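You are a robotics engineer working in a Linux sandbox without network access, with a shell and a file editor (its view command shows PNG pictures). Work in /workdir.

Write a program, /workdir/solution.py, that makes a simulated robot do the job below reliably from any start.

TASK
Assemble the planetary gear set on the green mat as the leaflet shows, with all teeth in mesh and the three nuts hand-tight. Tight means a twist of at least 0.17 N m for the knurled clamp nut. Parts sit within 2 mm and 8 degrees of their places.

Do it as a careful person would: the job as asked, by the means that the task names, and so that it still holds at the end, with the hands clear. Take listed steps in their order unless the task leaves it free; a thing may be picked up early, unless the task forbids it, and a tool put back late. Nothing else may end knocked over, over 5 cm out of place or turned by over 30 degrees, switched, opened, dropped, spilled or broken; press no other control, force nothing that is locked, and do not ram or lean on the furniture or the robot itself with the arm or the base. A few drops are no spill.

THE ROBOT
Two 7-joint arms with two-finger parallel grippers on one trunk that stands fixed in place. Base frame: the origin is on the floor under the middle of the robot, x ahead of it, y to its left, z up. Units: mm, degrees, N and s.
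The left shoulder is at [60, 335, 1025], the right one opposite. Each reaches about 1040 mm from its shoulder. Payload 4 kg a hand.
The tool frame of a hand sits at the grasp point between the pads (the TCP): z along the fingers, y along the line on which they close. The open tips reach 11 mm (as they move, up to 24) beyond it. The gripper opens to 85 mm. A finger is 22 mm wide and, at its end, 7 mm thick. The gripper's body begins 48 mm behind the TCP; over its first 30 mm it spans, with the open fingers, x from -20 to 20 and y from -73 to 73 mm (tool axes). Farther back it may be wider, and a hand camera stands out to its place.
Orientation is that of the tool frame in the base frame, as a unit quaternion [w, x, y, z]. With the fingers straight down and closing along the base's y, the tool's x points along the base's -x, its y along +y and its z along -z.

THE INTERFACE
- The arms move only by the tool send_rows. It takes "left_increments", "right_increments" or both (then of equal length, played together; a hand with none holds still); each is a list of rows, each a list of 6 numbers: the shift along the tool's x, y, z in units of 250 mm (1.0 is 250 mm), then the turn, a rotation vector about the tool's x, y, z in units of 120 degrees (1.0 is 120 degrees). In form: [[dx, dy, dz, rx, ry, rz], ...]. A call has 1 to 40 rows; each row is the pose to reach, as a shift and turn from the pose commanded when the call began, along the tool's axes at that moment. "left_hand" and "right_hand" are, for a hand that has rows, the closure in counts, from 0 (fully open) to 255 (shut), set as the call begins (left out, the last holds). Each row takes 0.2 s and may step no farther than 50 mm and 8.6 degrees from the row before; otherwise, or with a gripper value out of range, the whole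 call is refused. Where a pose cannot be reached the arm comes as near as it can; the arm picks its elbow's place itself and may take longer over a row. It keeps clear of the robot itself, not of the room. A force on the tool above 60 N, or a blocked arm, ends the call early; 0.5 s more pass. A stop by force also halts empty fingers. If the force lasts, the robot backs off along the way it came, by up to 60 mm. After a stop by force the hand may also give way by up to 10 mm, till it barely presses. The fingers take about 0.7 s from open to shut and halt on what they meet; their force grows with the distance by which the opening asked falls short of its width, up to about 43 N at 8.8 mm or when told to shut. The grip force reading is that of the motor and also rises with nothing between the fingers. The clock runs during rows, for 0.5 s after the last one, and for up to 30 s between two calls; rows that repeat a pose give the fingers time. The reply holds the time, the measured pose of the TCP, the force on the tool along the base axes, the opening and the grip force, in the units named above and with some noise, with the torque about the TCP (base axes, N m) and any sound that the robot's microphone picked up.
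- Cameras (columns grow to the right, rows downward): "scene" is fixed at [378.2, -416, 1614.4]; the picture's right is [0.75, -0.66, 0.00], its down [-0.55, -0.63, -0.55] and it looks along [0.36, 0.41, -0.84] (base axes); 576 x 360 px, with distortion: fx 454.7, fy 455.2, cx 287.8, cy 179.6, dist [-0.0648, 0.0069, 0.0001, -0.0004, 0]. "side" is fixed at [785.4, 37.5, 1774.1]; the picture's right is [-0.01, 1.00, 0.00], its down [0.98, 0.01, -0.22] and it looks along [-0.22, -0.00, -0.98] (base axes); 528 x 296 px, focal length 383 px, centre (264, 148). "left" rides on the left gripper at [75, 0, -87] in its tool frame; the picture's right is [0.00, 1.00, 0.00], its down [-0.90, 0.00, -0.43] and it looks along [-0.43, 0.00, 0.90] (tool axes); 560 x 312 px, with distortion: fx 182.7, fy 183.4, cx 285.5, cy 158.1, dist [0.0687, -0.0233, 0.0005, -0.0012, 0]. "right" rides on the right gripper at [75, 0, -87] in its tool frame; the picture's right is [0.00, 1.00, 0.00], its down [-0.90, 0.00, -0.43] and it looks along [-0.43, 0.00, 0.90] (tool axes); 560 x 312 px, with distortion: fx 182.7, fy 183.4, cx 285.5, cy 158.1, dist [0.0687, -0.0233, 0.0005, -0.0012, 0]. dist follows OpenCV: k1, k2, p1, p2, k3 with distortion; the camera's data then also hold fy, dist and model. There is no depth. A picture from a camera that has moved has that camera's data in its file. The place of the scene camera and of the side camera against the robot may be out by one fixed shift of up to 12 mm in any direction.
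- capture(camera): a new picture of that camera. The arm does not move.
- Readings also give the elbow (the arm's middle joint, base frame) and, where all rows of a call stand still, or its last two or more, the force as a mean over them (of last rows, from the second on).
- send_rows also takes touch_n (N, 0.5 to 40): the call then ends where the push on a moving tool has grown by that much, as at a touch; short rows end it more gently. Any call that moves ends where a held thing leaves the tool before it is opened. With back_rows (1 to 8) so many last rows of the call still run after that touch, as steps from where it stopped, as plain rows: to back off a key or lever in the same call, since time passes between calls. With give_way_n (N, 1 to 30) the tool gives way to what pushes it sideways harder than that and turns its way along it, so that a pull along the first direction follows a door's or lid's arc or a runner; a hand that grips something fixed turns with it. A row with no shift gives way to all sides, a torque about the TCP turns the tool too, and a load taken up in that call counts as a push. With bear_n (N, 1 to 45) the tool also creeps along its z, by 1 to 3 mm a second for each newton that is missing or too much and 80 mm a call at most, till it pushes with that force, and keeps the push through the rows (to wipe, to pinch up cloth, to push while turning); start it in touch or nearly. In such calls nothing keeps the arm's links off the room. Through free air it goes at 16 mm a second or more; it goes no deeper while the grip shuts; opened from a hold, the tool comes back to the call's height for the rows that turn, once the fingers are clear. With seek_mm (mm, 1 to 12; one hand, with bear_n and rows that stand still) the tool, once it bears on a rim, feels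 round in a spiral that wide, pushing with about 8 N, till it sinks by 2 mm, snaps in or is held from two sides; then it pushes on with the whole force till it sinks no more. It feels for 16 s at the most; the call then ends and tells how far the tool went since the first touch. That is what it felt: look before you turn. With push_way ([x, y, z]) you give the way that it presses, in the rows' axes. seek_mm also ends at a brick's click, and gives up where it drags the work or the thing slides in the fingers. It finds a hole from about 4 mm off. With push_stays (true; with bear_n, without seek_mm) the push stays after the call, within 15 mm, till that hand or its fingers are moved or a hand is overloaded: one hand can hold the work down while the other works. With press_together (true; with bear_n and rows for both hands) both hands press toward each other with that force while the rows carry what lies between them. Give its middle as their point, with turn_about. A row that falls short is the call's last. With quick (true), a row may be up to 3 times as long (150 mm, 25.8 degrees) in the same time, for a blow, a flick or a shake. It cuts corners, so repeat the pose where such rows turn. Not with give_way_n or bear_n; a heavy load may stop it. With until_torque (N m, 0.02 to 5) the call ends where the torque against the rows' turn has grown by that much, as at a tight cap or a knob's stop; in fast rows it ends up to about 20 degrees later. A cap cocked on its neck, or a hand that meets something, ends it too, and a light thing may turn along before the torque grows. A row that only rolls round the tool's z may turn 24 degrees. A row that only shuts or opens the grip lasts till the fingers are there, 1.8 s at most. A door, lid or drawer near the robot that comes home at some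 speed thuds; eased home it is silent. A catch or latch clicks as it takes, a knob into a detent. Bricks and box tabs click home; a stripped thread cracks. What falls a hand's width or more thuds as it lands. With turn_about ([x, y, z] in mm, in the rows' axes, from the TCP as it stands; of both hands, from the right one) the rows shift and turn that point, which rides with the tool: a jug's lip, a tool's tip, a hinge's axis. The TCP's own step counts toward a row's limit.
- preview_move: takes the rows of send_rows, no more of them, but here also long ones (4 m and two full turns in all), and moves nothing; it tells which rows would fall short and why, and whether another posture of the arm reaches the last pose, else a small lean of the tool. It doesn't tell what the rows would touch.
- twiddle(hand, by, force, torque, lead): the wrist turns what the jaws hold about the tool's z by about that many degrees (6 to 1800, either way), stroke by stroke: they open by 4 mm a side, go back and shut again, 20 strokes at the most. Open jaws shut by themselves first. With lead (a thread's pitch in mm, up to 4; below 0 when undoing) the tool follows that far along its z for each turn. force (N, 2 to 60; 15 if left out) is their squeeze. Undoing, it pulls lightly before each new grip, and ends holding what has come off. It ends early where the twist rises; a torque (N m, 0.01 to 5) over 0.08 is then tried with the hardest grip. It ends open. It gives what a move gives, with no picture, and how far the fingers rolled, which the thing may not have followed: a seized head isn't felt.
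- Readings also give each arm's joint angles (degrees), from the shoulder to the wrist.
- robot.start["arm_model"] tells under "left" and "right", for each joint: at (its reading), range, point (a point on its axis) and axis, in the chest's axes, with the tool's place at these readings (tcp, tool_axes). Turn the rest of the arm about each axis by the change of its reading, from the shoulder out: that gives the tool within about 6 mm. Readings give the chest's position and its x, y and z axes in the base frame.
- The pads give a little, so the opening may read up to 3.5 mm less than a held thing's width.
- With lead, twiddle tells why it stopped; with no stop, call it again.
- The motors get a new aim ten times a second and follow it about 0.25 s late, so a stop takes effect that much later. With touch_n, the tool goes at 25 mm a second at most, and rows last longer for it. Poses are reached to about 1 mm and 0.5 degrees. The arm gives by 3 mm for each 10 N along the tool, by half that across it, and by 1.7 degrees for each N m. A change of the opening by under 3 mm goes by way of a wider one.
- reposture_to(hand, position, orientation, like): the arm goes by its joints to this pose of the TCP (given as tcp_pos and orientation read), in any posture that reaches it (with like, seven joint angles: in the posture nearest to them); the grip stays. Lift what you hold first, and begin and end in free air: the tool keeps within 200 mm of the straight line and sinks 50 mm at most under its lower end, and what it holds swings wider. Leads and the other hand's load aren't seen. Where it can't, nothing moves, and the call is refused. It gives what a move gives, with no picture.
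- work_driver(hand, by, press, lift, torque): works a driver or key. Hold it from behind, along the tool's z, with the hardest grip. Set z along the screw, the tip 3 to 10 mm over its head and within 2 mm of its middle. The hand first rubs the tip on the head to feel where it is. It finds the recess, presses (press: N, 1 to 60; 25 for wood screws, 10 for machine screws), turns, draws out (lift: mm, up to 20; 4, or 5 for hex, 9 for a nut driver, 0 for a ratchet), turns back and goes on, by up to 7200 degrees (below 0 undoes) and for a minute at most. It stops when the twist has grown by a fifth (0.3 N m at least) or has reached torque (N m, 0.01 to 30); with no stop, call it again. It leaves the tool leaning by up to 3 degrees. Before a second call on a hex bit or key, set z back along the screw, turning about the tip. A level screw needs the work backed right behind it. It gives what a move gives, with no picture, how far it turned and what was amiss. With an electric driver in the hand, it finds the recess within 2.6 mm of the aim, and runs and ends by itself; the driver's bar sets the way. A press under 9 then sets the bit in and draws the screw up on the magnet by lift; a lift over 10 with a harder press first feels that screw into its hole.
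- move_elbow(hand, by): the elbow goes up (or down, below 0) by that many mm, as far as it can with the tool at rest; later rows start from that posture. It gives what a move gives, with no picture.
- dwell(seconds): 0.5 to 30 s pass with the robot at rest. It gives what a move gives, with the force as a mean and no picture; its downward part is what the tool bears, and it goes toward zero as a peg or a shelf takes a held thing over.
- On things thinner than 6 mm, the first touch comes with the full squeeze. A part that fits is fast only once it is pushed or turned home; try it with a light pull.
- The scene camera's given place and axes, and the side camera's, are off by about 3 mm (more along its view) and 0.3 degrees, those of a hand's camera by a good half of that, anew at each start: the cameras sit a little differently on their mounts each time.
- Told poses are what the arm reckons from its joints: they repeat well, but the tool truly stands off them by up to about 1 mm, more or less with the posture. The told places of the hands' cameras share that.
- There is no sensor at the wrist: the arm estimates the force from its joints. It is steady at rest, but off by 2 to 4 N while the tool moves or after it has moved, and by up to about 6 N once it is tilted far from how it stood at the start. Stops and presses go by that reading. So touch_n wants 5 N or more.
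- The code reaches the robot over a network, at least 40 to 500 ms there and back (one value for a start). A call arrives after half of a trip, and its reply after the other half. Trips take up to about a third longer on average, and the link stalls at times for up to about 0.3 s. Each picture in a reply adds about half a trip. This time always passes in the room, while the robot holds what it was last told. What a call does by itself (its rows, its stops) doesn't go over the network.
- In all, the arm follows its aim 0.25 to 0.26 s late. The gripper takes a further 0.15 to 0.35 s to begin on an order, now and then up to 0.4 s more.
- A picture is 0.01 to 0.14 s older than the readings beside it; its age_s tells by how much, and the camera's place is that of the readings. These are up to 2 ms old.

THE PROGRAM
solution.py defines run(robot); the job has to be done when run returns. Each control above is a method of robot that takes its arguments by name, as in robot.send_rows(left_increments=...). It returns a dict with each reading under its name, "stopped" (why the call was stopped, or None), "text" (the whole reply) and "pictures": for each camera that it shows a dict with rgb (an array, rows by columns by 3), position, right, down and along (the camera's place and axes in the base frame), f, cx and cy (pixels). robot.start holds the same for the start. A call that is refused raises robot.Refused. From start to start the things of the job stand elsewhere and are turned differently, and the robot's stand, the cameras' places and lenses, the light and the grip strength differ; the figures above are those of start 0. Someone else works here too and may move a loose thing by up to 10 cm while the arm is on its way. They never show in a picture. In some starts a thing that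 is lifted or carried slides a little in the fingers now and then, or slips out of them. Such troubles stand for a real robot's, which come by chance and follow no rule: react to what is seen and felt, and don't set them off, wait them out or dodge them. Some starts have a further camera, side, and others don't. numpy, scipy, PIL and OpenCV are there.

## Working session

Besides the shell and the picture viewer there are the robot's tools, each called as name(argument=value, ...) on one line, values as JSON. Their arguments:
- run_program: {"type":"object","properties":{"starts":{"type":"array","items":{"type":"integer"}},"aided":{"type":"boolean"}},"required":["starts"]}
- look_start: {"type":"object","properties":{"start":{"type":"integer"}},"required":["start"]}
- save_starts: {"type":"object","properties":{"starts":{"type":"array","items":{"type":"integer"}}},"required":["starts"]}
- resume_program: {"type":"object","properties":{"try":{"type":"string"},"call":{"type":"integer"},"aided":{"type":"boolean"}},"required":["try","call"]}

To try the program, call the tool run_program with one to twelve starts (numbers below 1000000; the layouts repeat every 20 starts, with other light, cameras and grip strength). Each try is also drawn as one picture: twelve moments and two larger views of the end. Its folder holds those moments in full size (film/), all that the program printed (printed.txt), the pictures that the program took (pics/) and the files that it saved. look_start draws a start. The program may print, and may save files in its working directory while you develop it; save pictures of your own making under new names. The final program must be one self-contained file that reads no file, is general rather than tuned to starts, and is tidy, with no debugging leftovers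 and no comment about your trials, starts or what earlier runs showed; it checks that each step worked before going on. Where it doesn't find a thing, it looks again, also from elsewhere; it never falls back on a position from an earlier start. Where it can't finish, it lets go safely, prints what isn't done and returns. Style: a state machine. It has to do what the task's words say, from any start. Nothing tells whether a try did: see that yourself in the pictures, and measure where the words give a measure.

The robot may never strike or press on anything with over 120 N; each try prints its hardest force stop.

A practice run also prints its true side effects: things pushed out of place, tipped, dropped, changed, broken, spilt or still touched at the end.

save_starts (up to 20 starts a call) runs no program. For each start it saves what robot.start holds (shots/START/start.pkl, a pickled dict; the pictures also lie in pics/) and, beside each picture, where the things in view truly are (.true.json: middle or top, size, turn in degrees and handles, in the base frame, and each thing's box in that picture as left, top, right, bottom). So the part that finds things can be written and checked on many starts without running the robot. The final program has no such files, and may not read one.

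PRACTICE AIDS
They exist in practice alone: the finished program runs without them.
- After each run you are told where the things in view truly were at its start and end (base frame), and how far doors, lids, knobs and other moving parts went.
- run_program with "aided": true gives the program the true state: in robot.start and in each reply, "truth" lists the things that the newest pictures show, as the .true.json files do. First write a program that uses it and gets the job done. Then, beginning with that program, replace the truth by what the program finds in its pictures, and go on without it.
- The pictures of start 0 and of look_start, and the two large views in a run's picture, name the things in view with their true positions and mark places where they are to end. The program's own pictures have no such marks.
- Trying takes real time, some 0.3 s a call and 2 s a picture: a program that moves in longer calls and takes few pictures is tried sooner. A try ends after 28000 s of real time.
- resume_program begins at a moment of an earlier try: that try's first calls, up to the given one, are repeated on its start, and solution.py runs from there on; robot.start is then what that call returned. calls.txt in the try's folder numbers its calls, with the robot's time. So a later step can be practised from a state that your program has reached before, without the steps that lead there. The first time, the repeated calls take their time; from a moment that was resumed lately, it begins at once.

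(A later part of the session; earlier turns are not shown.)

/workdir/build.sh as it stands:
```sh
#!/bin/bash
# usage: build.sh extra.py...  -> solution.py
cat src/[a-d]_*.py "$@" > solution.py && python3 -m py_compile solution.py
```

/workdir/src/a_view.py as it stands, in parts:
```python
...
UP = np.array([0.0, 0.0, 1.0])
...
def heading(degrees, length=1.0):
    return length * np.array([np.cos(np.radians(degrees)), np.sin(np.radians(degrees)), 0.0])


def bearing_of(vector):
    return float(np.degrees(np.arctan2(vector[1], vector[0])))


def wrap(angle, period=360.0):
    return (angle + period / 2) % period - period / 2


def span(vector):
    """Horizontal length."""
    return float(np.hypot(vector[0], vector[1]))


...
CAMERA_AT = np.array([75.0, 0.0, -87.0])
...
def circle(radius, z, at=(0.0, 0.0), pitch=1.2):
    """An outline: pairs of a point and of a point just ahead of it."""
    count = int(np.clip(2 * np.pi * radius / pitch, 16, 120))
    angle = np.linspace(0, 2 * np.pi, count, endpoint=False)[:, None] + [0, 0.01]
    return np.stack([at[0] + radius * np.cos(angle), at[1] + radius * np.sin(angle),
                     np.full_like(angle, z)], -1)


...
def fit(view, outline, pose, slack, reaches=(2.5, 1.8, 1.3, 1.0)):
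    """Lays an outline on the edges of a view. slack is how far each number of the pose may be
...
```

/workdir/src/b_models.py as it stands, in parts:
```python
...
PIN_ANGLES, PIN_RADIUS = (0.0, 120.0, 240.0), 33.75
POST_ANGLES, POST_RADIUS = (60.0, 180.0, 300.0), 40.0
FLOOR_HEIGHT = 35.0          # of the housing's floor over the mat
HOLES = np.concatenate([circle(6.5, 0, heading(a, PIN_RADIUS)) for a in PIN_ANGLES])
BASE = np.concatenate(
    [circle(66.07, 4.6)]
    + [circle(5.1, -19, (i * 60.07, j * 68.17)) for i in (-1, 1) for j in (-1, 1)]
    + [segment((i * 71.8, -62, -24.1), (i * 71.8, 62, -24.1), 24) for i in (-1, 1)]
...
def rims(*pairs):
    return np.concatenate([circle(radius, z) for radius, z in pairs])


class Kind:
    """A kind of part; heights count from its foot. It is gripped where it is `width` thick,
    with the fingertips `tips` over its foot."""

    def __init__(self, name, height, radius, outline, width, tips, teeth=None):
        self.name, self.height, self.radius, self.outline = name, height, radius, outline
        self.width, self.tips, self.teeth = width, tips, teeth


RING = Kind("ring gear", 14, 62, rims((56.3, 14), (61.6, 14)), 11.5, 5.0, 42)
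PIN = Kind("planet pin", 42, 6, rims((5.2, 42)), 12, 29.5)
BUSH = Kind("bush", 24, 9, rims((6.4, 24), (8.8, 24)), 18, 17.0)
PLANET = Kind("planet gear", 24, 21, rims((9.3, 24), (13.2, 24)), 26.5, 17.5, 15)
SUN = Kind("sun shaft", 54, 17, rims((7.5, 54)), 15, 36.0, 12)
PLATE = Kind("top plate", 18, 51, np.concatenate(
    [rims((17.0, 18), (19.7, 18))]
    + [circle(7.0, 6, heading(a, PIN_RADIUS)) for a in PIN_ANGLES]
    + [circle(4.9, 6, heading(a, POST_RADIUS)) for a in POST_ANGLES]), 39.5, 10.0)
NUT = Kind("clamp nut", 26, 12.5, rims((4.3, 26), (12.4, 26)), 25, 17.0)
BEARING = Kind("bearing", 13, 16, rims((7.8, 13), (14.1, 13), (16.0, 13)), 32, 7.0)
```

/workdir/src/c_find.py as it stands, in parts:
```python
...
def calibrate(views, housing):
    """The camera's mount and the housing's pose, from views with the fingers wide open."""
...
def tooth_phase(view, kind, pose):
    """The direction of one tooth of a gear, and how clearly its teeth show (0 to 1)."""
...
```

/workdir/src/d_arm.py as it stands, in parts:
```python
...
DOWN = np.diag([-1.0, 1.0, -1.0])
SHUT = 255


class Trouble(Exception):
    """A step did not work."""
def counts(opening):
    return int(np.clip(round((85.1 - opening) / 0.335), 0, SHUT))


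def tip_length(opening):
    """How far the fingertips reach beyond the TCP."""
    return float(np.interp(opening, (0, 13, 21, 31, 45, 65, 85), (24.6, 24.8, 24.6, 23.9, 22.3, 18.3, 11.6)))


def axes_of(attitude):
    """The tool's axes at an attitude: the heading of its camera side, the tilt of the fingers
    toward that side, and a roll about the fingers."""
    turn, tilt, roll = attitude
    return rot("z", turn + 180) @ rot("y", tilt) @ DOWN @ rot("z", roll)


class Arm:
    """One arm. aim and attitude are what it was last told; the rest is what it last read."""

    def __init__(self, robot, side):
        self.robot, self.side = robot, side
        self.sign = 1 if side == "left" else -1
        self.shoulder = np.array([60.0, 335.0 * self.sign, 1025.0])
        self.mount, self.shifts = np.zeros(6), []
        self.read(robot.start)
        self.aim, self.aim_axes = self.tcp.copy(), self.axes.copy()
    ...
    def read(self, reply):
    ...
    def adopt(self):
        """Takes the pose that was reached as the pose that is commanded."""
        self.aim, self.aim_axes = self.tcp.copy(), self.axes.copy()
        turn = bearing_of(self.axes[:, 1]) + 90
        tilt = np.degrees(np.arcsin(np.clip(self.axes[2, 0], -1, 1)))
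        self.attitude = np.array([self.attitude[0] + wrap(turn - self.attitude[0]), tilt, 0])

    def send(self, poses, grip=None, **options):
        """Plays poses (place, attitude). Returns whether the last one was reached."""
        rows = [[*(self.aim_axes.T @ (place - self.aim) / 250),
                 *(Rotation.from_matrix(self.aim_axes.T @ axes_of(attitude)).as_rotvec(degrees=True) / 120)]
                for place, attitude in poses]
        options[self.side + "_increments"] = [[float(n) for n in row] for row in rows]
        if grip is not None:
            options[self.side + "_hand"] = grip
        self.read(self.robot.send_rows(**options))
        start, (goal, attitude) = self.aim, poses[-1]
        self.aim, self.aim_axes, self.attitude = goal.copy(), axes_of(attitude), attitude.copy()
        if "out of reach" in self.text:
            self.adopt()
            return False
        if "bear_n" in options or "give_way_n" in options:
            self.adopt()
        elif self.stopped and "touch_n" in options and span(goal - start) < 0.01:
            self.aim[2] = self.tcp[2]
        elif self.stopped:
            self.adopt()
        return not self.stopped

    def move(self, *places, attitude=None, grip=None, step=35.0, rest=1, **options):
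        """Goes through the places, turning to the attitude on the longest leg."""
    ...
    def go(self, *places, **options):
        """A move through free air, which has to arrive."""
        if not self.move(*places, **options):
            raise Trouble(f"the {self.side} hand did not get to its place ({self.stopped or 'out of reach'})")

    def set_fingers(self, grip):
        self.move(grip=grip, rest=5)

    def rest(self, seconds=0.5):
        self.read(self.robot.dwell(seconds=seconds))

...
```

```bash
cd /workdir && python3 - <<'EOF'
s=open('src/b_models.py').read()
s=s.replace("FLOOR_HEIGHT = 35.0 ","FLOOR_HEIGHT = 34.0 ")
s=s.replace("circle(6.5, 0, heading","circle(6.5, 1, heading").replace("circle(66.07, 4.6)","circle(66.07, 5.6)").replace("circle(5.1, -19,","circle(5.1, -18,").replace("-24.1","-23.1")
a=s.index("class Kind:")
s=s[:a]+'''class Kind:
    """A kind of part; heights count from its foot. It is gripped where it is `width` thick, with
    the fingertips `tips` over its foot. Over the housing's floor, its foot may first touch
    something at `entry` and comes to rest at `seat`."""

    def __init__(self, name, height, radius, outline, width, tips, entry, seat, teeth=None):
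        self.name, self.height, self.radius, self.outline = name, height, radius, outline
        self.width, self.tips, self.entry, self.seat, self.teeth = width, tips, entry, seat, teeth


RING = Kind("ring gear", 14, 62, rims((56.3, 14), (61.6, 14)), 11.5, 6.0, 6, 0, 42)
PIN = Kind("planet pin", 42, 6, rims((5.2, 42)), 12, 27.0, 0, -10)
BUSH = Kind("bush", 24, 9, rims((6.4, 24), (8.8, 24)), 18, 16.0, 32, 0)
PLANET = Kind("planet gear", 24, 21, rims((9.3, 24), (13.2, 24)), 26.5, 18.0, 32, 0, 15)
SUN = Kind("sun shaft", 54, 17, rims((7.5, 54)), 15, 36.0, 24, 0, 12)
PLATE = Kind("top plate", 18, 51, np.concatenate(
    [rims((17.0, 18), (19.7, 18))]
    + [circle(7.0, 6, heading(a, PIN_RADIUS)) for a in PIN_ANGLES]
    + [circle(4.9, 6, heading(a, POST_RADIUS)) for a in POST_ANGLES]), 39.5, 10.5, 54, 25)
NUT = Kind("clamp nut", 26, 12.5, rims((4.3, 26), (12.4, 26)), 24.6, 15.0, 42, 31)
BEARING = Kind("bearing", 13, 16, rims((7.8, 13), (14.1, 13), (16.0, 13)), 32, 7.0, 54, 31)

STUD_TOP, THREAD_PITCH, THREAD_TURNS = 42.0, 1.25, 6
RACK_FLOOR = 4.0             # a pin's foot in the rack, over the mat
RING_WALL = 55.8             # the radius at which the ring is gripped
BOSS_TOP = PLATE.seat + PLATE.height
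'''
open('src/b_models.py','w').write(s)

s=open('src/d_arm.py').read()
s=s.replace('''class Arm:
''','''def clearance(place, attitude, opening, obstacles):
    """The least gap between the fingers and some upright cylinders (x, y, top, radius)."""
    back = np.array([0, 10, 20, 30, 40, 50, 70.0])
    thick = np.array([7, 8, 10, 15, 22, 32, 40.0])
    local = np.array([(x * (11 + b / 10), y * (opening / 2 + share * t), tip_length(opening) - b)
                      for b, t in zip(back, thick) for x in (-1, -0.5, 0, 0.5, 1)
                      for y in (-1, 1) for share in (0, 0.5, 1)])
    points = local @ axes_of(attitude).T + place
    return min([np.maximum(np.hypot(*(points[:, :2] - (x, y)).T) - radius, points[:, 2] - top).min()
                for x, y, top, radius in obstacles], default=99.0)


class Arm:
''')
s=s.replace('''    def send(self''','''    def reaches(self, place, attitude):
        return np.linalg.norm(place - HAND_LENGTH * axes_of(attitude)[:, 2] - self.shoulder) < ARM_LENGTH

    def send(self''')
s=s.replace("SHUT = 255\n","SHUT = 255\nARM_LENGTH, HAND_LENGTH = 726.0, 309.5      # from the shoulder to the wrist, and on to the TCP\n")
s=s.replace('''        if "bear_n" in options or "give_way_n" in options:
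            self.adopt()
        elif self.stopped and''','''        if self.stopped and''')
open('src/d_arm.py','w').write(s)
EOF
cat > src/e_job.py <<'EOF'


# ---------------------------------------------------------------- the job

STEPS = ([(RING, None)] + [(kind, a) for kind in (PIN, BUSH, PLANET) for a in PIN_ANGLES]
         + [(SUN, None), (PLATE, None)] + [(NUT, a) for a in POST_ANGLES] + [(BEARING, None)])
TILT = 22.0
HOLD = np.array([-3.0, 0.0, 0.0])       # where a part's axis crosses the plane of the fingertips


class Job:
    """The state machine. Each state is a method that returns the next state."""

    def __init__(self, robot):
        self.robot = robot
        self.left, self.right = Arm(robot, "left"), Arm(robot, "right")
        self.arm = None
        self.done, self.troubles = 0, 0
        self.loose = []                 # (kind, place) of the parts that lie about
        self.pose = None                # of the part in work, where it was last seen
        self.foot, self.spin = None, 0  # of the held part: in the tool frame, and against the heading
        self.ring_gap = 0.0

    def run(self):
        state = self.get_ready
        while state:
            try:
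                state = state()
            except (Trouble, self.robot.Refused) as trouble:
                print(f"{self.kind.name}: {trouble}")
                self.troubles += 1
                state = self.recover if self.troubles < 4 else self.give_up

    # ---- what follows from the step in hand

    @property
    def kind(self):
        return STEPS[min(self.done, len(STEPS) - 1)][0]

    @property
    def floor(self):
        return self.arm.housing[2]

    def seat(self, step=None):
        """Where the foot of a step's part comes to rest."""
        kind, angle = STEPS[self.done if step is None else step]
        housing = self.arm.housing
        radius = 0 if angle is None else POST_RADIUS if kind is NUT else PIN_RADIUS
        return housing[:3] + heading(housing[3] + (angle or 0), radius) + kind.seat * UP

    def built(self):
        """What stands on the housing, as cylinders."""
        housing = self.arm.housing
        posts = [housing[:3] + heading(housing[3] + a, POST_RADIUS) for a in POST_ANGLES]
        found = [(*post[:2], post[2] + top, radius) for post in posts
                 for top, radius in ((PLATE.seat, 7), (STUD_TOP, 4))]
        for step, (kind, _) in enumerate(STEPS[:self.done]):
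            if kind in (PIN, PLANET, SUN, NUT):
                found.append((*(self.seat(step) + kind.height * UP), kind.width / 2))
        return found

    def held_at(self):
        return self.arm.tcp + self.arm.axes @ self.foot

    # ---- ways of moving

    def travel(self, place, attitude, grip=None):
        """Over everything on the mat, and sideways only in front of the leaflet."""
        arm = self.arm
        level = max(top for _, _, top, _ in self.built()) + 18
        level += 30 if self.foot is None else -(axes_of(attitude) @ self.foot)[2]
        level, front = max(level, self.floor + 75), arm.housing[0] + 70
        way = [[*arm.aim[:2], max(arm.aim[2], level)]]
        if abs(arm.aim[1] - place[1]) > 25:
            way += [[front, p[1], max(p[2], level)] for p in (arm.aim, place) if p[0] > front]
        if span(place - arm.aim) < 4 and abs(attitude[0] - arm.attitude[0]) < 4:
            arm.go(place, attitude=attitude, grip=grip)
        else:
            arm.go(*way, [*place[:2], max(place[2], level)], place, attitude=attitude, grip=grip)

    def park(self):
        arm = self.arm
        place = np.array([480.0, 400.0 * arm.sign, 960.0])
        if hasattr(arm, "housing"):
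            self.travel(place, (0, 0, 0), grip=0)
        else:
            arm.go([*arm.aim[:2], max(arm.aim[2], place[2])], place, attitude=(0, 0, 0), grip=0)

    def use(self, arm):
        if self.arm not in (None, arm):
            self.park()
        self.arm = arm

    def settle(self, goal, tool_point=np.zeros(3)):
        """Brings a point of the tool to a goal near by, by the arm's readings."""
        arm = self.arm
        for _ in range(3):
            error = goal - arm.tcp - arm.axes @ tool_point
            if span(error) < 0.35 and abs(error[2]) < 0.8:
                break
            arm.go(arm.aim + error * (1.0 if np.linalg.norm(error) > 2 else 0.7), step=8)

    def hold_for(self, kind, attitude):
        """The foot of a part in the tool frame, as it is to be gripped."""
        if kind is RING:
            return np.array([0, -RING_WALL, tip_length(kind.width) + kind.tips])
        return HOLD + [0, 0, tip_length(kind.width)] - axes_of(attitude).T @ UP * kind.tips

    def best_attitude(self, foot, headings, tilts, hold, opening, obstacles):
        """Of the attitudes that reach, the first one that leaves the fingers room."""
        choices = []
        for rank, turn in enumerate(headings):
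            for tilt in tilts:
                attitude = np.array([turn, tilt, 0.0])
                place = foot - axes_of(attitude) @ hold(attitude)
                if all(self.arm.reaches(place + up * UP, attitude) for up in (0, 60)):
                    room = min(clearance(place, attitude, opening, obstacles), 4.0)
                    choices.append((rank + (tilt - tilts[0]) / 2 - 10 * room, len(choices), attitude))
        if not choices:
            raise Trouble("out of reach")
        return min(choices)[2]

    # ---- states

    def get_ready(self):
        for self.arm in (self.left, self.right):
            self.park()
        self.arm = None
        return self.survey

    def survey(self):
        guess = self.find_housing()
        for arm in (self.right, self.left):
            self.use(arm)
            views, attitude = [], np.array([0, TILT, 0])
            for away, aside, roll in ((150, 50, 0), (80, 0, -100), (80, 0, 100), (70, 0, 0)):
                arm.go(guess[:3] - away * axes_of(attitude)[:, 2] + [0, aside * arm.sign, 0],
                       attitude=attitude + [0, 0, roll], grip=0)
                views.append(arm.look())
            arm.mount, arm.housing, quality = calibrate(views, guess)
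            if quality < 0.4:
                raise Trouble("the housing does not show clearly")
            self.scan()
        return self.find

    def scan(self):
        arm, views = self.arm, []
        for ahead, aside in ((-150, 70), (-150, 270), (40, 270)):
            attitude = (0, 25, 0)
            eye = arm.housing[:3] + [ahead, aside * arm.sign, 195]
            self.travel(eye - axes_of(attitude) @ CAMERA_AT, attitude, grip=0)
            views.append(arm.look())
        self.note(views)

    def find(self):
        kind = self.kind
        place = self.candidate(kind)
        self.use(self.left if kind in (RING, NUT) or place[1] > self.left.housing[1] + 60 else self.right)
        place[2] = self.floor - FLOOR_HEIGHT + (RACK_FLOOR if kind is PIN else 0)
        self.pose = np.r_[place, 0]
        attitude = self.best_attitude(place, [0], np.arange(TILT, 46, 3), lambda a: self.hold_for(kind, a), 0, [])
        self.travel(place + [-25, 0, 105], attitude, grip=0)
        self.pose = self.recognise(self.arm.look(), 110)
        return self.approach

    def approach(self):
        arm, kind, pose = self.arm, self.kind, self.pose
        others = [(*p[:2], self.floor - FLOOR_HEIGHT + k.height + 4, k.radius)
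                  for k, p in self.loose if span(p - pose[:3]) > 15]
        others.append((*arm.housing[:2], self.floor + RING.height, 67))
        first = 30 if kind is RING else wrap(pose[3] - arm.housing[3], 120) / 2 if kind is PLATE else 0
        attitude = self.best_attitude(
            pose[:3], first + np.array([0, 15, -15, 30, -30, 45, -45, 60, -60, 75, -75, 90, -90]),
            [0] if kind is RING else np.arange(TILT, 46, 3), lambda a: self.hold_for(kind, a),
            kind.width + 18, others)
        place = pose[:3] - axes_of(attitude) @ self.hold_for(kind, attitude)
        self.travel(place + (kind.height - kind.tips + 10) * UP, attitude, counts(kind.width + 22))
        self.pose = self.recognise(arm.look(), 8)
        return self.grasp

    def grasp(self):
        arm, kind, pose = self.arm, self.kind, self.pose
        hold = self.hold_for(kind, arm.attitude)
        self.settle(pose[:3] + (kind.height - kind.tips + 4) * UP, hold)
        if not arm.move(arm.aim - (kind.height - kind.tips + 4) * UP, step=4, touch_n=12,
                        grip=counts(kind.width + 16)):
            raise Trouble("the fingers met something")
        self.settle(pose[:3], hold)
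        arm.set_fingers(SHUT)
        if abs(arm.opening - kind.width) > 2.5:
            raise Trouble(f"the fingers shut to {arm.opening} mm")
        self.foot = arm.axes.T @ (pose[:3] - arm.tcp)
        self.foot[1] = hold[1]
        self.spin = pose[3] - arm.attitude[0]
        self.log("grip")
        arm.go(arm.aim + 25 * UP, step=8)
        self.log("lift")
        return self.carry

    def carry(self):
        arm, kind, seat = self.arm, self.kind, self.seat()
        angle, yaw = STEPS[self.done][1], arm.housing[3]
        if kind is RING:
            headings = [yaw + 30]
        elif kind is NUT:
            headings = [bearing_of(seat - arm.shoulder) + 50]
        elif kind in (PLANET, SUN, PLATE):
            period = 360 / (kind.teeth or 3)
            wanted = yaw + {PLANET: (angle or 0) + 2.8 * self.ring_gap, SUN: -3.5 * self.ring_gap, PLATE: 0}[kind]
            headings = sorted(wrap(wanted - self.spin, period) + period * np.arange(-3, 4), key=abs)
        else:
            headings = [0, 15, -15, 30, -30, 45, -45]
        attitude = self.best_attitude(seat, headings, [arm.attitude[1]], lambda a: self.foot,
                                      kind.width + 7, [] if kind is NUT else self.built())
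        hover = np.array([*seat[:2], self.floor + kind.entry + 8])
        self.travel(hover - axes_of(attitude) @ self.foot, attitude)
        self.log("hover")
        if arm.opening < kind.width - 3:
            raise Trouble("it left the fingers")
        self.foot = self.in_hand(arm.look())
        self.settle(hover - 5 * UP, self.foot)
        return self.insert

    def lower(self, height, force):
        """Straight down until the held part's foot is at that height or meets something."""
        arm = self.arm
        arm.move(arm.aim - (self.held_at()[2] - height + 5) * UP, step=1.5, touch_n=force)
        self.log("lower")
        return self.held_at()[2] - height

    def wiggle(self, radius, twist):
        """Bears lightly on what the part has met, and feels round on a small circle."""
        arm = self.arm
        foot, attitude = arm.aim + arm.aim_axes @ self.foot, arm.attitude.copy()
        poses = []
        for share in np.linspace(0, 1, 25)[1:]:
            turned = attitude + [twist * np.sin(2 * np.pi * share), 0, 0]
            off = heading(720 * share, radius * min(1, 6 * share, 6 - 6 * share))
            poses.append((foot + off - 3.5 * UP - axes_of(turned) @ self.foot, turned))
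        arm.send(poses)
        self.log("wiggle")

    def insert(self):
        arm, kind = self.arm, self.kind
        goal = self.seat()[2]
        if kind is NUT:
            goal += THREAD_TURNS * THREAD_PITCH
        elif kind is BEARING:
            goal = self.floor + BOSS_TOP - 1.5
        for radius in (0.7, 1.3, 2.0, None):
            if self.lower(goal, 12) < 2.0:
                return self.catch_thread if kind is NUT else self.release
            if radius:
                self.wiggle(radius, radius * (50 / kind.teeth if kind in (PLANET, SUN) else 0.7))
        raise Trouble("it does not go in")

    def release(self):
        arm, kind = self.arm, self.kind
        self.foot = None
        arm.set_fingers(counts(kind.width + 7))
        arm.go(arm.aim + 35 * UP, step=8)
        self.log("up")
        arm.look()
        return self.press if kind is BEARING else self.inspect

    def catch_thread(self):
        arm = self.arm
        foot, attitude = arm.aim + arm.aim_axes @ self.foot, arm.attitude.copy()
        foot[2] = self.held_at()[2] - 1
        turns = [attitude - [turn, 0, 0] for turn in np.linspace(0, 100, 15)[1:]]
        arm.send([(foot - axes_of(turned) @ self.foot, turned) for turned in turns])
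        before = self.held_at()[2]
        self.log("turn")
        arm.go(arm.aim + 5 * UP, step=1)
        self.log("pull")
        if self.held_at()[2] > before + 2.5:
            raise Trouble("the thread did not catch")
        arm.go(arm.aim - 4 * UP, step=1)
        self.foot = None
        arm.set_fingers(counts(NUT.width + 12))
        arm.go(arm.aim + 20 * UP, step=8)
        return self.tighten

    def tighten(self):
        arm, seat = self.arm, self.seat()
        hold = np.array([0, 0, tip_length(NUT.width) - 5])
        attitude = self.best_attitude(seat + (NUT.tips + 5) * UP - 50 * UP, [bearing_of(seat - arm.shoulder)],
                                      np.arange(0, 15, 0.5), lambda a: hold, 0, [])
        print("attitude", attitude)
        turned = 100.0
        for _ in range(12):
            rise = max(THREAD_TURNS - turned / 360, 0) * THREAD_PITCH
            goal = seat + (rise + NUT.tips + 5) * UP
            place = goal - axes_of(attitude) @ hold
            arm.go([*place[:2], max(place[2], arm.aim[2])], place, attitude=attitude, grip=counts(NUT.width + 12))
            self.settle(goal, hold)
            reply = self.robot.twiddle(hand=arm.side, by=440, force=15, torque=0.25, lead=THREAD_PITCH)
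            arm.read(reply)
            arm.adopt()
            turned += abs(reply["fingers rolled"])
            self.log(f"twiddle {turned}")
            if arm.stopped and turned > 360 * (THREAD_TURNS - 0.5):
                arm.go(arm.aim + 35 * UP, step=8)
                return self.inspect
        raise Trouble("the nut does not come tight")

    def press(self):
        self.use(self.left)
        arm, top = self.arm, self.seat() + BEARING.height * UP
        attitude, tips = (arm.housing[3], 0, 0), np.array([0, 0, tip_length(20)])
        self.travel(top + 22 * UP - axes_of(attitude) @ tips, attitude, counts(20))
        self.settle(top + 16 * UP, tips)
        arm.move(arm.aim - 24 * UP, step=1.5, touch_n=15)
        self.log(f"press {arm.tcp + arm.axes @ tips - top}")
        arm.go(arm.aim + 40 * UP, step=8)
        return self.inspect

    def inspect(self):
        arm = self.arm
        for offset, attitude in (([-30, 0, 100], (0, TILT, 0)), ([-90, 0, 100], (0, 35, 0))):
            self.travel(arm.housing[:3] + offset, attitude, grip=0)
            self.check(arm.look())
        self.loose = [(k, p) for k, p in self.loose if span(p - self.pose[:3]) > 15]
        self.done, self.troubles = self.done + 1, 0
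        return self.find if self.done < len(STEPS) else self.finish

    def recover(self):
        self.log("recover")
        if self.foot is not None:
            return self.give_up
        self.arm.go(self.arm.aim + 40 * UP, grip=counts(self.kind.width + 16))
        return self.find

    def give_up(self):
        self.arm.look()
        print("Not done:", ", ".join(kind.name for kind, _ in STEPS[self.done:]))

    def finish(self):
        self.park()
EOF
cat > aid.py <<'EOF'


import pickle, sys
np.set_printoptions(precision=1,suppress=True,linewidth=170)
class Spy:
    def __init__(s,r): s.r=r; s.start=r.start; s.n=0; s.truth=r.start.get('truth'); s.Refused=r.Refused; s.last={}
    def __getattr__(s,k):
        def f(**a):
            x=getattr(s.r,k)(**a); s.n+=1; s.truth=x.get('truth') or s.truth
            if k!='capture': s.last=x
            for l in x['text'].split('\n'):
                if 'heard' in l or (l.startswith('stopped') and 'as much as was asked' not in l): print(s.n,'   >>',l[:200])
            return x
        return f
NAMES={RING:'toothed ring gear',PIN:'planet pin',BUSH:'bronze planet bush',PLANET:'planet gear',SUN:'sun gear shaft',PLATE:'carrier top plate',NUT:'knurled clamp nut',BEARING:'sun shaft bearing'}
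VIEWS=[];JOB=[]
_look=Arm.look
def look(A):
    v=_look(A);j=JOB[0];d={k:x for k,x in v.__dict__.items() if k in('focal','centre','dist','opening','tool','tcp','eye','axes')}
    d.update(png=cv2.imencode('.png',v.rgb.astype(np.uint8))[1],tag=sys._getframe(1).f_code.co_name,kind=j.kind.name,done=j.done,truth=j.robot.truth,side=A.side,H=getattr(A,'housing',None),mount=A.mount,foot=j.foot,n=j.robot.n,pose=j.pose,spin=j.spin,attitude=A.attitude)
    VIEWS.append(d);return v
Arm.look=look
class Logged(Job):
    def true(s,k,near):
        ts=[t for t in s.robot.truth or [] if t['name']==NAMES[k]]
        return min(ts,key=lambda t:np.linalg.norm(np.array(t['centre'])-near)) if ts else None
    def log(s,tag):
        A=s.arm;t=s.true(s.kind,A.tcp);o=''
        if t:
            f=np.array(t['centre'])-s.kind.height/2*UP
            o='true-seat %s tilt %s yaw %s'%(f-s.seat(),t['tilt'],t['yaw'])
            if s.foot is not None: o+=' true-est %s'%(f-s.held_at())
        print(s.robot.n,s.kind.name,tag,(s.held_at()-s.seat()) if s.foot is not None else A.tcp,'F',A.force,'w',A.opening,'h %.0f'%A.attitude[0],o,'STOP' if A.stopped else '')
class Aided(Logged):
    def find_housing(s): return np.array([705,40,764,0.])
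    def note(s,views):
        s.loose=[(k,np.array(t['centre'],float)) for t in s.robot.truth for k in NAMES if NAMES[k]==t['name'] and span(np.array(t['centre'])-[705,40,0])>70]
    def candidate(s,k):
        s.note(0);c=[p for kk,p in s.loose if kk is k]
        if not c: raise Trouble('none')
        return c[0].copy()
    def recognise(s,v,reach):
        k=s.kind;t=s.true(k,s.pose[:3]);c=np.r_[t['centre'][:2],s.pose[2]]
        if t['tilt']>10: raise Trouble('lies')
        if span(c-s.pose[:3])>reach: raise Trouble('moved')
        p,q=max([fit(v,k.outline,np.r_[c+(heading(y+30+90*0,0)),y],[4,4,0,8 if k is PLATE else 0],(4,2.5,1.8,1.3,1)if k is PLATE else(2.5,1.8,1.3,1)) for y in ([t['yaw']-30] if k is PLATE else [0])],key=lambda t:t[1])
        if k.teeth: p[3]=tooth_phase(v,k,p)[0]
        return p
    def in_hand(s,v):
        k=s.kind;A=s.arm;e=np.r_[v.tcp+v.tool@s.foot,s.spin+A.attitude[0]]
        p,q=max([fit(v,k.outline,e-[0,0,d,0],[1,1,3,0]) for d in (0,3,6)],key=lambda t:t[1])
        print('   in hand',p[:3]-e[:3],round(q,2))
        return v.tool.T@(p[:3]-v.tcp)
    def check(s,v):
        if s.done in(0,6,7,8,9) and v.tcp[0]>660:
            p,q=fit(v,RING.outline,np.r_[s.arm.housing[:3],0],[2,2,0,0]);ph,c=tooth_phase(v,RING,p)
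            s.ring_gap=wrap(ph+180/42-s.arm.housing[3],360/42);print('   ring',round(ph,2),round(c,2),round(wrap(s.true(RING,p[:3])['yaw'],360/42),2))
def run(robot):
    j=Aided(Spy(robot));JOB.append(j)
    try: j.run()
    finally: pickle.dump(VIEWS,open('views.pkl','wb'));print('END',j.done,'\n'*600)
EOF
sed -i 's/\[a-d\]/[a-e]/' build.sh && ./build.sh aid.py
```

```text
(no output)
```

run_program(starts=[2,5], aided=true)

```text
start 2: the program ran to its end; ended at 105 s after 52 calls; force stops 0; side effects: pg ring is still touched; picture: runs/018_start2/film.png
truly, at the start (base frame, mm): toothed ring gear middle [620.0, 225.0, 737.0], turned -128.0 degrees; planet pin middle [645.0, -95.0, 755.0], turned 137.0 degrees; bronze planet bush middle [568.0, -163.0, 742.0], turned -124.0 degrees; planet gear middle [663.0, -185.0, 742.0], turned 66.0 degrees; planet pin middle [695.0, -95.0, 755.0], turned -13.0 degrees; bronze planet bush middle [586.0, -247.0, 742.0], turned 106.0 degrees; planet gear middle [665.0, -270.0, 742.0], turned -7.0 degrees; planet pin middle [745.0, -95.0, 755.0], turned 85.0 degrees; bronze planet bush middle [535.0, 42.0, 742.0], turned -139.0 degrees; planet gear middle [747.0, -176.0, 742.0], turned 125.0 degrees; sun gear shaft middle [640.0, 401.0, 757.0], turned 35.0 degrees; carrier top plate middle [770.0, 211.0, 739.0], turned -163.0 degrees; sun shaft bearing middle [789.0, -278.0, 736.0], turned 179.0 degrees; knurled clamp nut middle [597.0, 346.0, 743.0], turned 10.0 degrees; knurled clamp nut middle [704.0, 345.0, 743.0], turned -23.0 degrees; knurled clamp nut middle [904.0, 341.0, 743.0], turned 1.0 degrees
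truly, at the end (base frame, mm): toothed ring gear middle [576.0, 235.0, 760.0], turned -129.0 degrees; planet pin middle [645.0, -95.0, 755.0], turned 137.0 degrees; bronze planet bush middle [568.0, -163.0, 742.0], turned -124.0 degrees; planet gear middle [663.0, -185.0, 742.0], turned 66.0 degrees; planet pin middle [695.0, -95.0, 755.0], turned -13.0 degrees; bronze planet bush middle [586.0, -247.0, 742.0], turned 106.0 degrees; planet gear middle [665.0, -270.0, 742.0], turned -7.0 degrees; planet pin middle [745.0, -95.0, 755.0], turned 85.0 degrees; bronze planet bush middle [535.0, 42.0, 742.0], turned -139.0 degrees; planet gear middle [747.0, -176.0, 742.0], turned 125.0 degrees; sun gear shaft middle [640.0, 401.0, 757.0], turned 35.0 degrees; carrier top plate middle [770.0, 211.0, 739.0], turned -163.0 degrees; sun shaft bearing middle [789.0, -278.0, 736.0], turned 179.0 degrees; knurled clamp nut middle [597.0, 346.0, 743.0], turned 10.0 degrees; knurled clamp nut middle [704.0, 345.0, 743.0], turned -23.0 degrees; knurled clamp nut middle [904.0, 341.0, 743.0], turned 1.0 degrees
ring gear: moved
39 ring gear recover [647.4 175.9 778.2] F [-0.3  0.4 -0.6] w 34.0 h 30 true-seat [-128.2  194.4  -33.6] tilt 0 yaw -127.0 
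50 ring gear grip [-129.2  195.1  -34. ] F [ 0.2 -0.1 -0.4] w 12.0 h 30 true-seat [-128.2  195.4  -33.6] tilt 0 yaw -128.0 true-est [1.  0.3 0.4] 
51 ring gear lift [-128.9  195.1   -9.7] F [ 0.4  0.4 -4.3] w 12.0 h 30 true-seat [-128.2  195.4  -10.6] tilt 2 yaw -129.0 true-est [ 0.6  0.3 -1. ] 
ring gear: out of reach
51 ring gear recover [-128.9  195.1   -9.7] F [ 0.4  0.4 -4.3] w 12.0 h 30 true-seat [-128.2  195.4  -10.6] tilt 2 yaw -129.0 true-est [ 0.6  0.3 -1. ] 
Not done: ring gear, planet pin, planet pin, planet pin, bush, bush, bush, planet gear, planet gear, planet gear, sun shaft, top plate, clamp nut, clamp nut, clamp nut, bearing
END 0

start 5: the program ran to its end; ended at 87 s after 46 calls; force stops 0; side effects: pg ring is still touched; picture: runs/018_start5/film.png
truly, at the start (base frame, mm): toothed ring gear middle [620.0, 225.0, 737.0], turned -128.0 degrees; planet pin middle [645.0, -95.0, 755.0], turned 137.0 degrees; bronze planet bush middle [594.0, -159.0, 742.0], turned -113.0 degrees; planet gear middle [695.0, -191.0, 742.0], turned 72.0 degrees; planet pin middle [695.0, -95.0, 755.0], turned -13.0 degrees; bronze planet bush middle [589.0, -202.0, 742.0], turned 103.0 degrees; planet gear middle [627.0, -276.0, 742.0], turned 36.0 degrees; planet pin middle [745.0, -95.0, 755.0], turned 85.0 degrees; bronze planet bush middle [590.0, -62.0, 742.0], turned -167.0 degrees; planet gear middle [760.0, -191.0, 742.0], turned -180.0 degrees; sun gear shaft middle [543.0, 352.0, 757.0], turned 49.0 degrees; carrier top plate middle [764.0, 221.0, 739.0], turned -172.0 degrees; sun shaft bearing middle [781.0, -277.0, 736.0], turned 179.0 degrees; knurled clamp nut middle [702.0, 391.0, 743.0], turned -18.0 degrees; knurled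 clamp nut middle [651.0, 361.0, 743.0], turned -14.0 degrees; knurled clamp nut middle [791.0, 314.0, 743.0], turned -31.0 degrees
truly, at the end (base frame, mm): toothed ring gear middle [621.0, 225.0, 749.0], turned -129.0 degrees; planet pin middle [645.0, -95.0, 755.0], turned 137.0 degrees; bronze planet bush middle [594.0, -159.0, 742.0], turned -113.0 degrees; planet gear middle [695.0, -191.0, 742.0], turned 72.0 degrees; planet pin middle [695.0, -95.0, 755.0], turned -13.0 degrees; bronze planet bush middle [589.0, -202.0, 742.0], turned 103.0 degrees; planet gear middle [627.0, -276.0, 742.0], turned 36.0 degrees; planet pin middle [745.0, -95.0, 755.0], turned 85.0 degrees; bronze planet bush middle [590.0, -62.0, 742.0], turned -167.0 degrees; planet gear middle [760.0, -191.0, 742.0], turned -180.0 degrees; sun gear shaft middle [543.0, 352.0, 757.0], turned 49.0 degrees; carrier top plate middle [764.0, 221.0, 739.0], turned -172.0 degrees; sun shaft bearing middle [781.0, -277.0, 736.0], turned 179.0 degrees; knurled clamp nut middle [702.0, 391.0, 743.0], turned -18.0 degrees; knurled clamp nut middle [651.0, 361.0, 743.0], turned -14.0 degrees; knurled clamp nut middle [791.0, 314.0, 743.0], turned -31.0 degrees
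44 ring gear grip [-85.4 185.5 -34. ] F [-0.7  0.8  2.2] w 11.8 h 30 true-seat [-85.5 186.3 -33.5] tilt 0 yaw -128.0 true-est [-0.1  0.7  0.5] 
45 ring gear lift [-85.1 185.6  -9. ] F [-1.4  1.5 -1.6] w 12.6 h 30 true-seat [-83.5 185.3 -21.5] tilt 12 yaw -129.0 true-est [  1.5  -0.3 -12.4] 
ring gear: out of reach
45 ring gear recover [-85.1 185.6  -9. ] F [-1.4  1.5 -1.6] w 12.6 h 30 true-seat [-83.5 185.3 -21.5] tilt 12 yaw -129.0 true-est [  1.5  -0.3 -12.4] 
Not done: ring gear, planet pin, planet pin, planet pin, bush, bush, bush, planet gear, planet gear, planet gear, sun shaft, top plate, clamp nut, clamp nut, clamp nut, bearing
END 0
```

```bash
cd /workdir && sed -i 's/np.array(\[0, -RING_WALL,/np.array([0, RING_WALL,/' src/e_job.py && cat > x2.py <<'EOF'
def run(robot):
    j=Aided(Spy(robot));JOB.append(j);j.get_ready();A=j.arm=j.left;A.housing=np.array([705,40,764,0.])
    att=np.array([30,0,0.])
    for tips in (1.5,3,5,6,1.5):
        for i in range(3):
            A.look();c=np.r_[j.true(RING,A.tcp)['centre'][:2],730];RING.tips=tips;hold=j.hold_for(RING,att)
            if span(A.tcp+A.axes@hold-c)<2:break
            j.travel(c-axes_of(att)@hold+20*UP,att,counts(30))
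        j.settle(c+3*UP,hold);j.settle(c,hold);A.set_fingers(SHUT);o=[A.opening,j.robot.last['left_finger_force']]
        for dz in(20,30):
            A.go(A.aim+dz*UP,step=5);t=j.true(RING,A.tcp);o+=[(t['tilt'],round(t['centre'][2]-7-(A.tcp+A.axes@hold)[2],1),A.opening)]
        for dy in(-100,100):
            A.go(A.aim+[0,dy*-1,0]);t=j.true(RING,A.tcp);o+=[(t['tilt'],round(t['centre'][2]-7-(A.tcp+A.axes@hold)[2],1),A.opening)]
        print(tips,str(o).replace('np.float64',''))
        A.move(A.aim-50*UP,step=4,touch_n=10);A.set_fingers(counts(30));A.go(A.aim+20*UP)
EOF
./build.sh aid.py x2.py
```

```text
(no output)
```

run_program(starts=[5,6,7], aided=true)

```text
start 5: the program crashed; ended at 99 s after 62 calls; force stops 0; side effects: none; picture: runs/019_start5/film.png
truly, at the start (base frame, mm): toothed ring gear middle [620.0, 225.0, 737.0], turned -128.0 degrees; planet pin middle [645.0, -95.0, 755.0], turned 137.0 degrees; bronze planet bush middle [594.0, -159.0, 742.0], turned -113.0 degrees; planet gear middle [695.0, -191.0, 742.0], turned 72.0 degrees; planet pin middle [695.0, -95.0, 755.0], turned -13.0 degrees; bronze planet bush middle [589.0, -202.0, 742.0], turned 103.0 degrees; planet gear middle [627.0, -276.0, 742.0], turned 36.0 degrees; planet pin middle [745.0, -95.0, 755.0], turned 85.0 degrees; bronze planet bush middle [590.0, -62.0, 742.0], turned -167.0 degrees; planet gear middle [760.0, -191.0, 742.0], turned -180.0 degrees; sun gear shaft middle [543.0, 352.0, 757.0], turned 49.0 degrees; carrier top plate middle [764.0, 221.0, 739.0], turned -172.0 degrees; sun shaft bearing middle [781.0, -277.0, 736.0], turned 179.0 degrees; knurled clamp nut middle [702.0, 391.0, 743.0], turned -18.0 degrees;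 knurled clamp nut middle [651.0, 361.0, 743.0], turned -14.0 degrees; knurled clamp nut middle [791.0, 314.0, 743.0], turned -31.0 degrees
truly, at the end (base frame, mm): toothed ring gear middle [629.0, 340.0, 737.0], turned -129.0 degrees; planet pin middle [645.0, -95.0, 755.0], turned 137.0 degrees; bronze planet bush middle [594.0, -159.0, 742.0], turned -113.0 degrees; planet gear middle [695.0, -191.0, 742.0], turned 72.0 degrees; planet pin middle [695.0, -95.0, 755.0], turned -13.0 degrees; bronze planet bush middle [589.0, -202.0, 742.0], turned 103.0 degrees; planet gear middle [627.0, -276.0, 742.0], turned 36.0 degrees; planet pin middle [745.0, -95.0, 755.0], turned 85.0 degrees; bronze planet bush middle [590.0, -62.0, 742.0], turned -167.0 degrees; planet gear middle [760.0, -191.0, 742.0], turned -180.0 degrees; sun gear shaft middle [543.0, 352.0, 757.0], turned 49.0 degrees; carrier top plate middle [764.0, 221.0, 739.0], turned -172.0 degrees; sun shaft bearing middle [781.0, -277.0, 736.0], turned 179.0 degrees; knurled clamp nut middle [702.0, 391.0, 743.0], turned -18.0 degrees; knurled clamp nut middle [643.0, 372.0, 742.0], turned -33.0 degrees; knurled clamp nut middle [791.0, 314.0, 743.0], turned -31.0 degrees
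1.5 [11.1, 28.8, (1, (-0.9), 11.1), (1, (-0.9), 11.1), (1, (-1.3), 11.1), (1, (-0.8), 11.1)]
3 [11.1, 28.2, (1, (-1.0), 11.1), (1, (-1.3), 11.1), (1, (-0.6), 11.1), (1, (-1.0), 11.1)]
5 [11.1, 27.7, (10, (-10.6), 11.8), (25, (-25.5), 11.8), (25, (-25.6), 11.8), (24, (-25.4), 11.8)]
62    >> stopped in row 1 (left hand): the held thing left the tool; the commanded pose is now the measured one
Traceback (most recent call last):
  File "solution.py", line 794, in run
    A.go(A.aim+[0,dy*-1,0]);t=j.true(RING,A.tcp);o+=[(t['tilt'],round(t['centre'][2]-7-(A.tcp+A.axes@hold)[2],1),A.opening)]
    ~~~~^^^^^^^^^^^^^^^^^^^
  File "solution.py", line 367, in go
    raise Trouble(f"the {self.side} hand did not get to its place ({self.stopped or 'out of reach'})")
<run_path>.Trouble: the left hand did not get to its place (stopped in row 1 (left hand): the held thing left the tool; the commanded pose is now the measured one)

start 6: the program crashed; ended at 90 s after 61 calls; force stops 0; side effects: none; picture: runs/019_start6/film.png
truly, at the start (base frame, mm): toothed ring gear middle [620.0, 225.0, 737.0], turned -128.0 degrees; planet pin middle [645.0, -95.0, 755.0], turned 137.0 degrees; bronze planet bush middle [560.0, -152.0, 742.0], turned -118.0 degrees; planet gear middle [683.0, -187.0, 742.0], turned 44.0 degrees; planet pin middle [695.0, -95.0, 755.0], turned -13.0 degrees; bronze planet bush middle [617.0, -172.0, 742.0], turned 136.0 degrees; planet gear middle [722.0, -283.0, 742.0], turned 5.0 degrees; planet pin middle [745.0, -95.0, 755.0], turned 85.0 degrees; bronze planet bush middle [541.0, -103.0, 742.0], turned -158.0 degrees; planet gear middle [774.0, -189.0, 742.0], turned 127.0 degrees; sun gear shaft middle [554.0, 343.0,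 757.0], turned 53.0 degrees; carrier top plate middle [766.0, 218.0, 739.0], turned -166.0 degrees; sun shaft bearing middle [831.0, -274.0, 736.0], turned 165.0 degrees; knurled clamp nut middle [668.0, 367.0, 743.0], turned 13.0 degrees; knurled clamp nut middle [724.0, 342.0, 743.0], turned -13.0 degrees; knurled clamp nut middle [756.0, 390.0, 743.0], turned -23.0 degrees
truly, at the end (base frame, mm): toothed ring gear middle [623.0, 230.0, 737.0], turned -128.0 degrees; planet pin middle [645.0, -95.0, 755.0], turned 137.0 degrees; bronze planet bush middle [560.0, -152.0, 742.0], turned -118.0 degrees; planet gear middle [683.0, -187.0, 742.0], turned 44.0 degrees; planet pin middle [695.0, -95.0, 755.0], turned -13.0 degrees; bronze planet bush middle [617.0, -172.0, 742.0], turned 136.0 degrees; planet gear middle [722.0, -283.0, 742.0], turned 5.0 degrees; bronze planet bush middle [541.0, -103.0, 742.0], turned -158.0 degrees; planet gear middle [774.0, -189.0, 742.0], turned 127.0 degrees; sun gear shaft middle [551.0, 345.0, 757.0], turned 54.0 degrees; carrier top plate middle [766.0, 218.0, 739.0], turned -166.0 degrees; sun shaft bearing middle [831.0, -274.0, 736.0], turned 165.0 degrees; knurled clamp nut middle [672.0, 376.0, 743.0], turned 9.0 degrees; knurled clamp nut middle [724.0, 342.0, 743.0], turned -13.0 degrees; knurled clamp nut middle [756.0, 390.0, 743.0], turned -23.0 degrees; bronze thrust ring middle [579.0, 479.0, 734.0], turned -36.0 degrees
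1.5 [11.2, 27.7, (1, (-1.3), 11.2), (1, (-1.1), 11.2), (1, (-1.2), 11.2), (1, (-0.9), 11.2)]
3 [11.2, 27.9, (1, (-0.6), 11.2), (1, (-0.9), 11.2), (1, (-0.7), 11.2), (1, (-0.5), 11.2)]
5 [11.2, 28.0, (10, (-10.8), 11.6), (25, (-26.1), 12.0), (24, (-25.8), 11.6), (24, (-26.1), 11.6)]
61    >> stopped in row 4 (left hand): the held thing left the tool; the commanded pose is now the measured one
Traceback (most recent call last):
  File "solution.py", line 794, in run
    A.go(A.aim+[0,dy*-1,0]);t=j.true(RING,A.tcp);o+=[(t['tilt'],round(t['centre'][2]-7-(A.tcp+A.axes@hold)[2],1),A.opening)]
    ~~~~^^^^^^^^^^^^^^^^^^^
  File "solution.py", line 367, in go
    raise Trouble(f"the {self.side} hand did not get to its place ({self.stopped or 'out of reach'})")
<run_path>.Trouble: the left hand did not get to its place (stopped in row 4 (left hand): the held thing left the tool; the commanded pose is now the measured one)

start 7: the program ran to its end; ended at 116 s after 70 calls; force stops 0; side effects: none; picture: runs/019_start7/film.png
truly, at the start (base frame, mm): toothed ring gear middle [620.0, 225.0, 737.0], turned -128.0 degrees; planet pin middle [645.0, -95.0, 755.0], turned 137.0 degrees; bronze planet bush middle [540.0, -148.0, 742.0], turned -86.0 degrees; planet gear middle [687.0, -193.0, 742.0], turned 86.0 degrees; planet pin middle [695.0, -95.0, 755.0], turned -13.0 degrees; bronze planet bush middle [539.0, -250.0, 742.0], turned 157.0 degrees; planet gear middle [663.0, -288.0, 742.0], turned 3.0 degrees; planet pin middle [745.0, -95.0, 755.0], turned 85.0 degrees; bronze planet bush middle [551.0, -7.0, 742.0], turned -136.0 degrees; planet gear middle [792.0, -188.0, 742.0], turned 161.0 degrees; sun gear shaft middle [572.0, 386.0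, 757.0], turned 45.0 degrees; carrier top plate middle [766.0, 208.0, 739.0], turned -164.0 degrees; sun shaft bearing middle [754.0, -293.0, 736.0], turned 161.0 degrees; knurled clamp nut middle [683.0, 380.0, 743.0], turned -32.0 degrees; knurled clamp nut middle [629.0, 353.0, 743.0], turned -33.0 degrees; knurled clamp nut middle [773.0, 380.0, 743.0], turned -20.0 degrees
truly, at the end (base frame, mm): toothed ring gear middle [620.0, 224.0, 737.0], turned -129.0 degrees; planet pin middle [645.0, -95.0, 755.0], turned 137.0 degrees; bronze planet bush middle [540.0, -148.0, 742.0], turned -86.0 degrees; planet gear middle [687.0, -193.0, 742.0], turned 86.0 degrees; planet pin middle [695.0, -95.0, 755.0], turned -13.0 degrees; bronze planet bush middle [539.0, -250.0, 742.0], turned 157.0 degrees; planet gear middle [663.0, -288.0, 742.0], turned 3.0 degrees; planet pin middle [745.0, -95.0, 755.0], turned 85.0 degrees; bronze planet bush middle [551.0, -7.0, 742.0], turned -136.0 degrees; planet gear middle [792.0, -188.0, 742.0], turned 161.0 degrees; sun gear shaft middle [572.0, 386.0, 757.0], turned 45.0 degrees; carrier top plate middle [766.0, 208.0, 739.0], turned -164.0 degrees; sun shaft bearing middle [754.0, -293.0, 736.0], turned 161.0 degrees; knurled clamp nut middle [683.0, 380.0, 743.0], turned -32.0 degrees; knurled clamp nut middle [629.0, 353.0, 743.0], turned -33.0 degrees; knurled clamp nut middle [773.0, 380.0, 743.0], turned -20.0 degrees
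1.5 [11.2, 36.5, (0, (-0.2), 11.2), (0, (-0.9), 11.2), (0, (-0.6), 11.2), (0, (-1.0), 11.2)]
3 [11.2, 36.8, (0, (0.4), 11.2), (0, (-0.5), 11.2), (0, (-0.2), 11.2), (0, (0.1), 11.2)]
5 [11.2, 36.6, (6, (-6.9), 11.6), (6, (-7.2), 11.6), (6, (-7.4), 11.6), (7, (-8.0), 11.6)]
6 [11.2, 36.7, (9, (-9.6), 11.6), (12, (-11.9), 11.6), (13, (-13.3), 11.9), (13, (-13.2), 11.9)]
1.5 [11.2, 36.8, (0, (0.1), 11.2), (0, (0.7), 11.2), (0, (0.3), 11.2), (0, (0.4), 11.2)]
```

```bash
cd /workdir && python3 - <<'EOF'
s=open('src/b_models.py').read()
s=s.replace("11.5, 6.0, 6, 0, 42","11.3, 1.2, 6, 0, 42")
s=s.replace("BOSS_TOP =","RIM_TOP, BOSS_TOP = 5.0,")
open('src/b_models.py','w').write(s)
s=open('src/e_job.py').read()
s=s.replace('''        elif kind is BEARING:
            goal = self.floor + BOSS_TOP - 1.5
''','''        elif kind is BEARING:
            goal = self.floor + BOSS_TOP - 2.5
        elif kind is RING:
            goal = self.floor + RIM_TOP - RING.tips
''')
s=s.replace("return self.press if kind is BEARING else","return self.press if kind in (RING, BEARING) else")
a=s.index("    def press(self):");b=s.index("    def inspect(self):")
s=s[:a]+'''    def press(self):
        """The fingertips push a ring or a bearing home, since they can't follow it into its pocket."""
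        self.use(self.left)
        arm, kind = self.arm, self.kind
        top, turn, opening = self.seat() + kind.height * UP, arm.housing[3], 20
        if kind is RING:
            top, turn, opening = top + heading(turn + 120, 58.5), turn + 30, 0
        attitude, tips = np.array([turn, 0, 0]), np.array([0, 0, tip_length(opening)])
        self.travel(top + 22 * UP - axes_of(attitude) @ tips, attitude, counts(opening))
        self.settle(top + 16 * UP, tips)
        arm.move(arm.aim - 24 * UP, step=1.5, touch_n=12)
        self.log(f"press {arm.tcp + arm.axes @ tips - top}")
        arm.send([(arm.aim - 3 * UP + heading(turn, 1.2 * (turn < 360)), attitude) for turn in range(0, 420, 30)])
        self.log(f"pressed {arm.tcp + arm.axes @ tips - top}")
        arm.go(arm.aim + 40 * UP, step=8)
        return self.inspect

'''+s[b:]
open('src/e_job.py','w').write(s)
EOF
./build.sh aid.py
```

```text
(no output)
```

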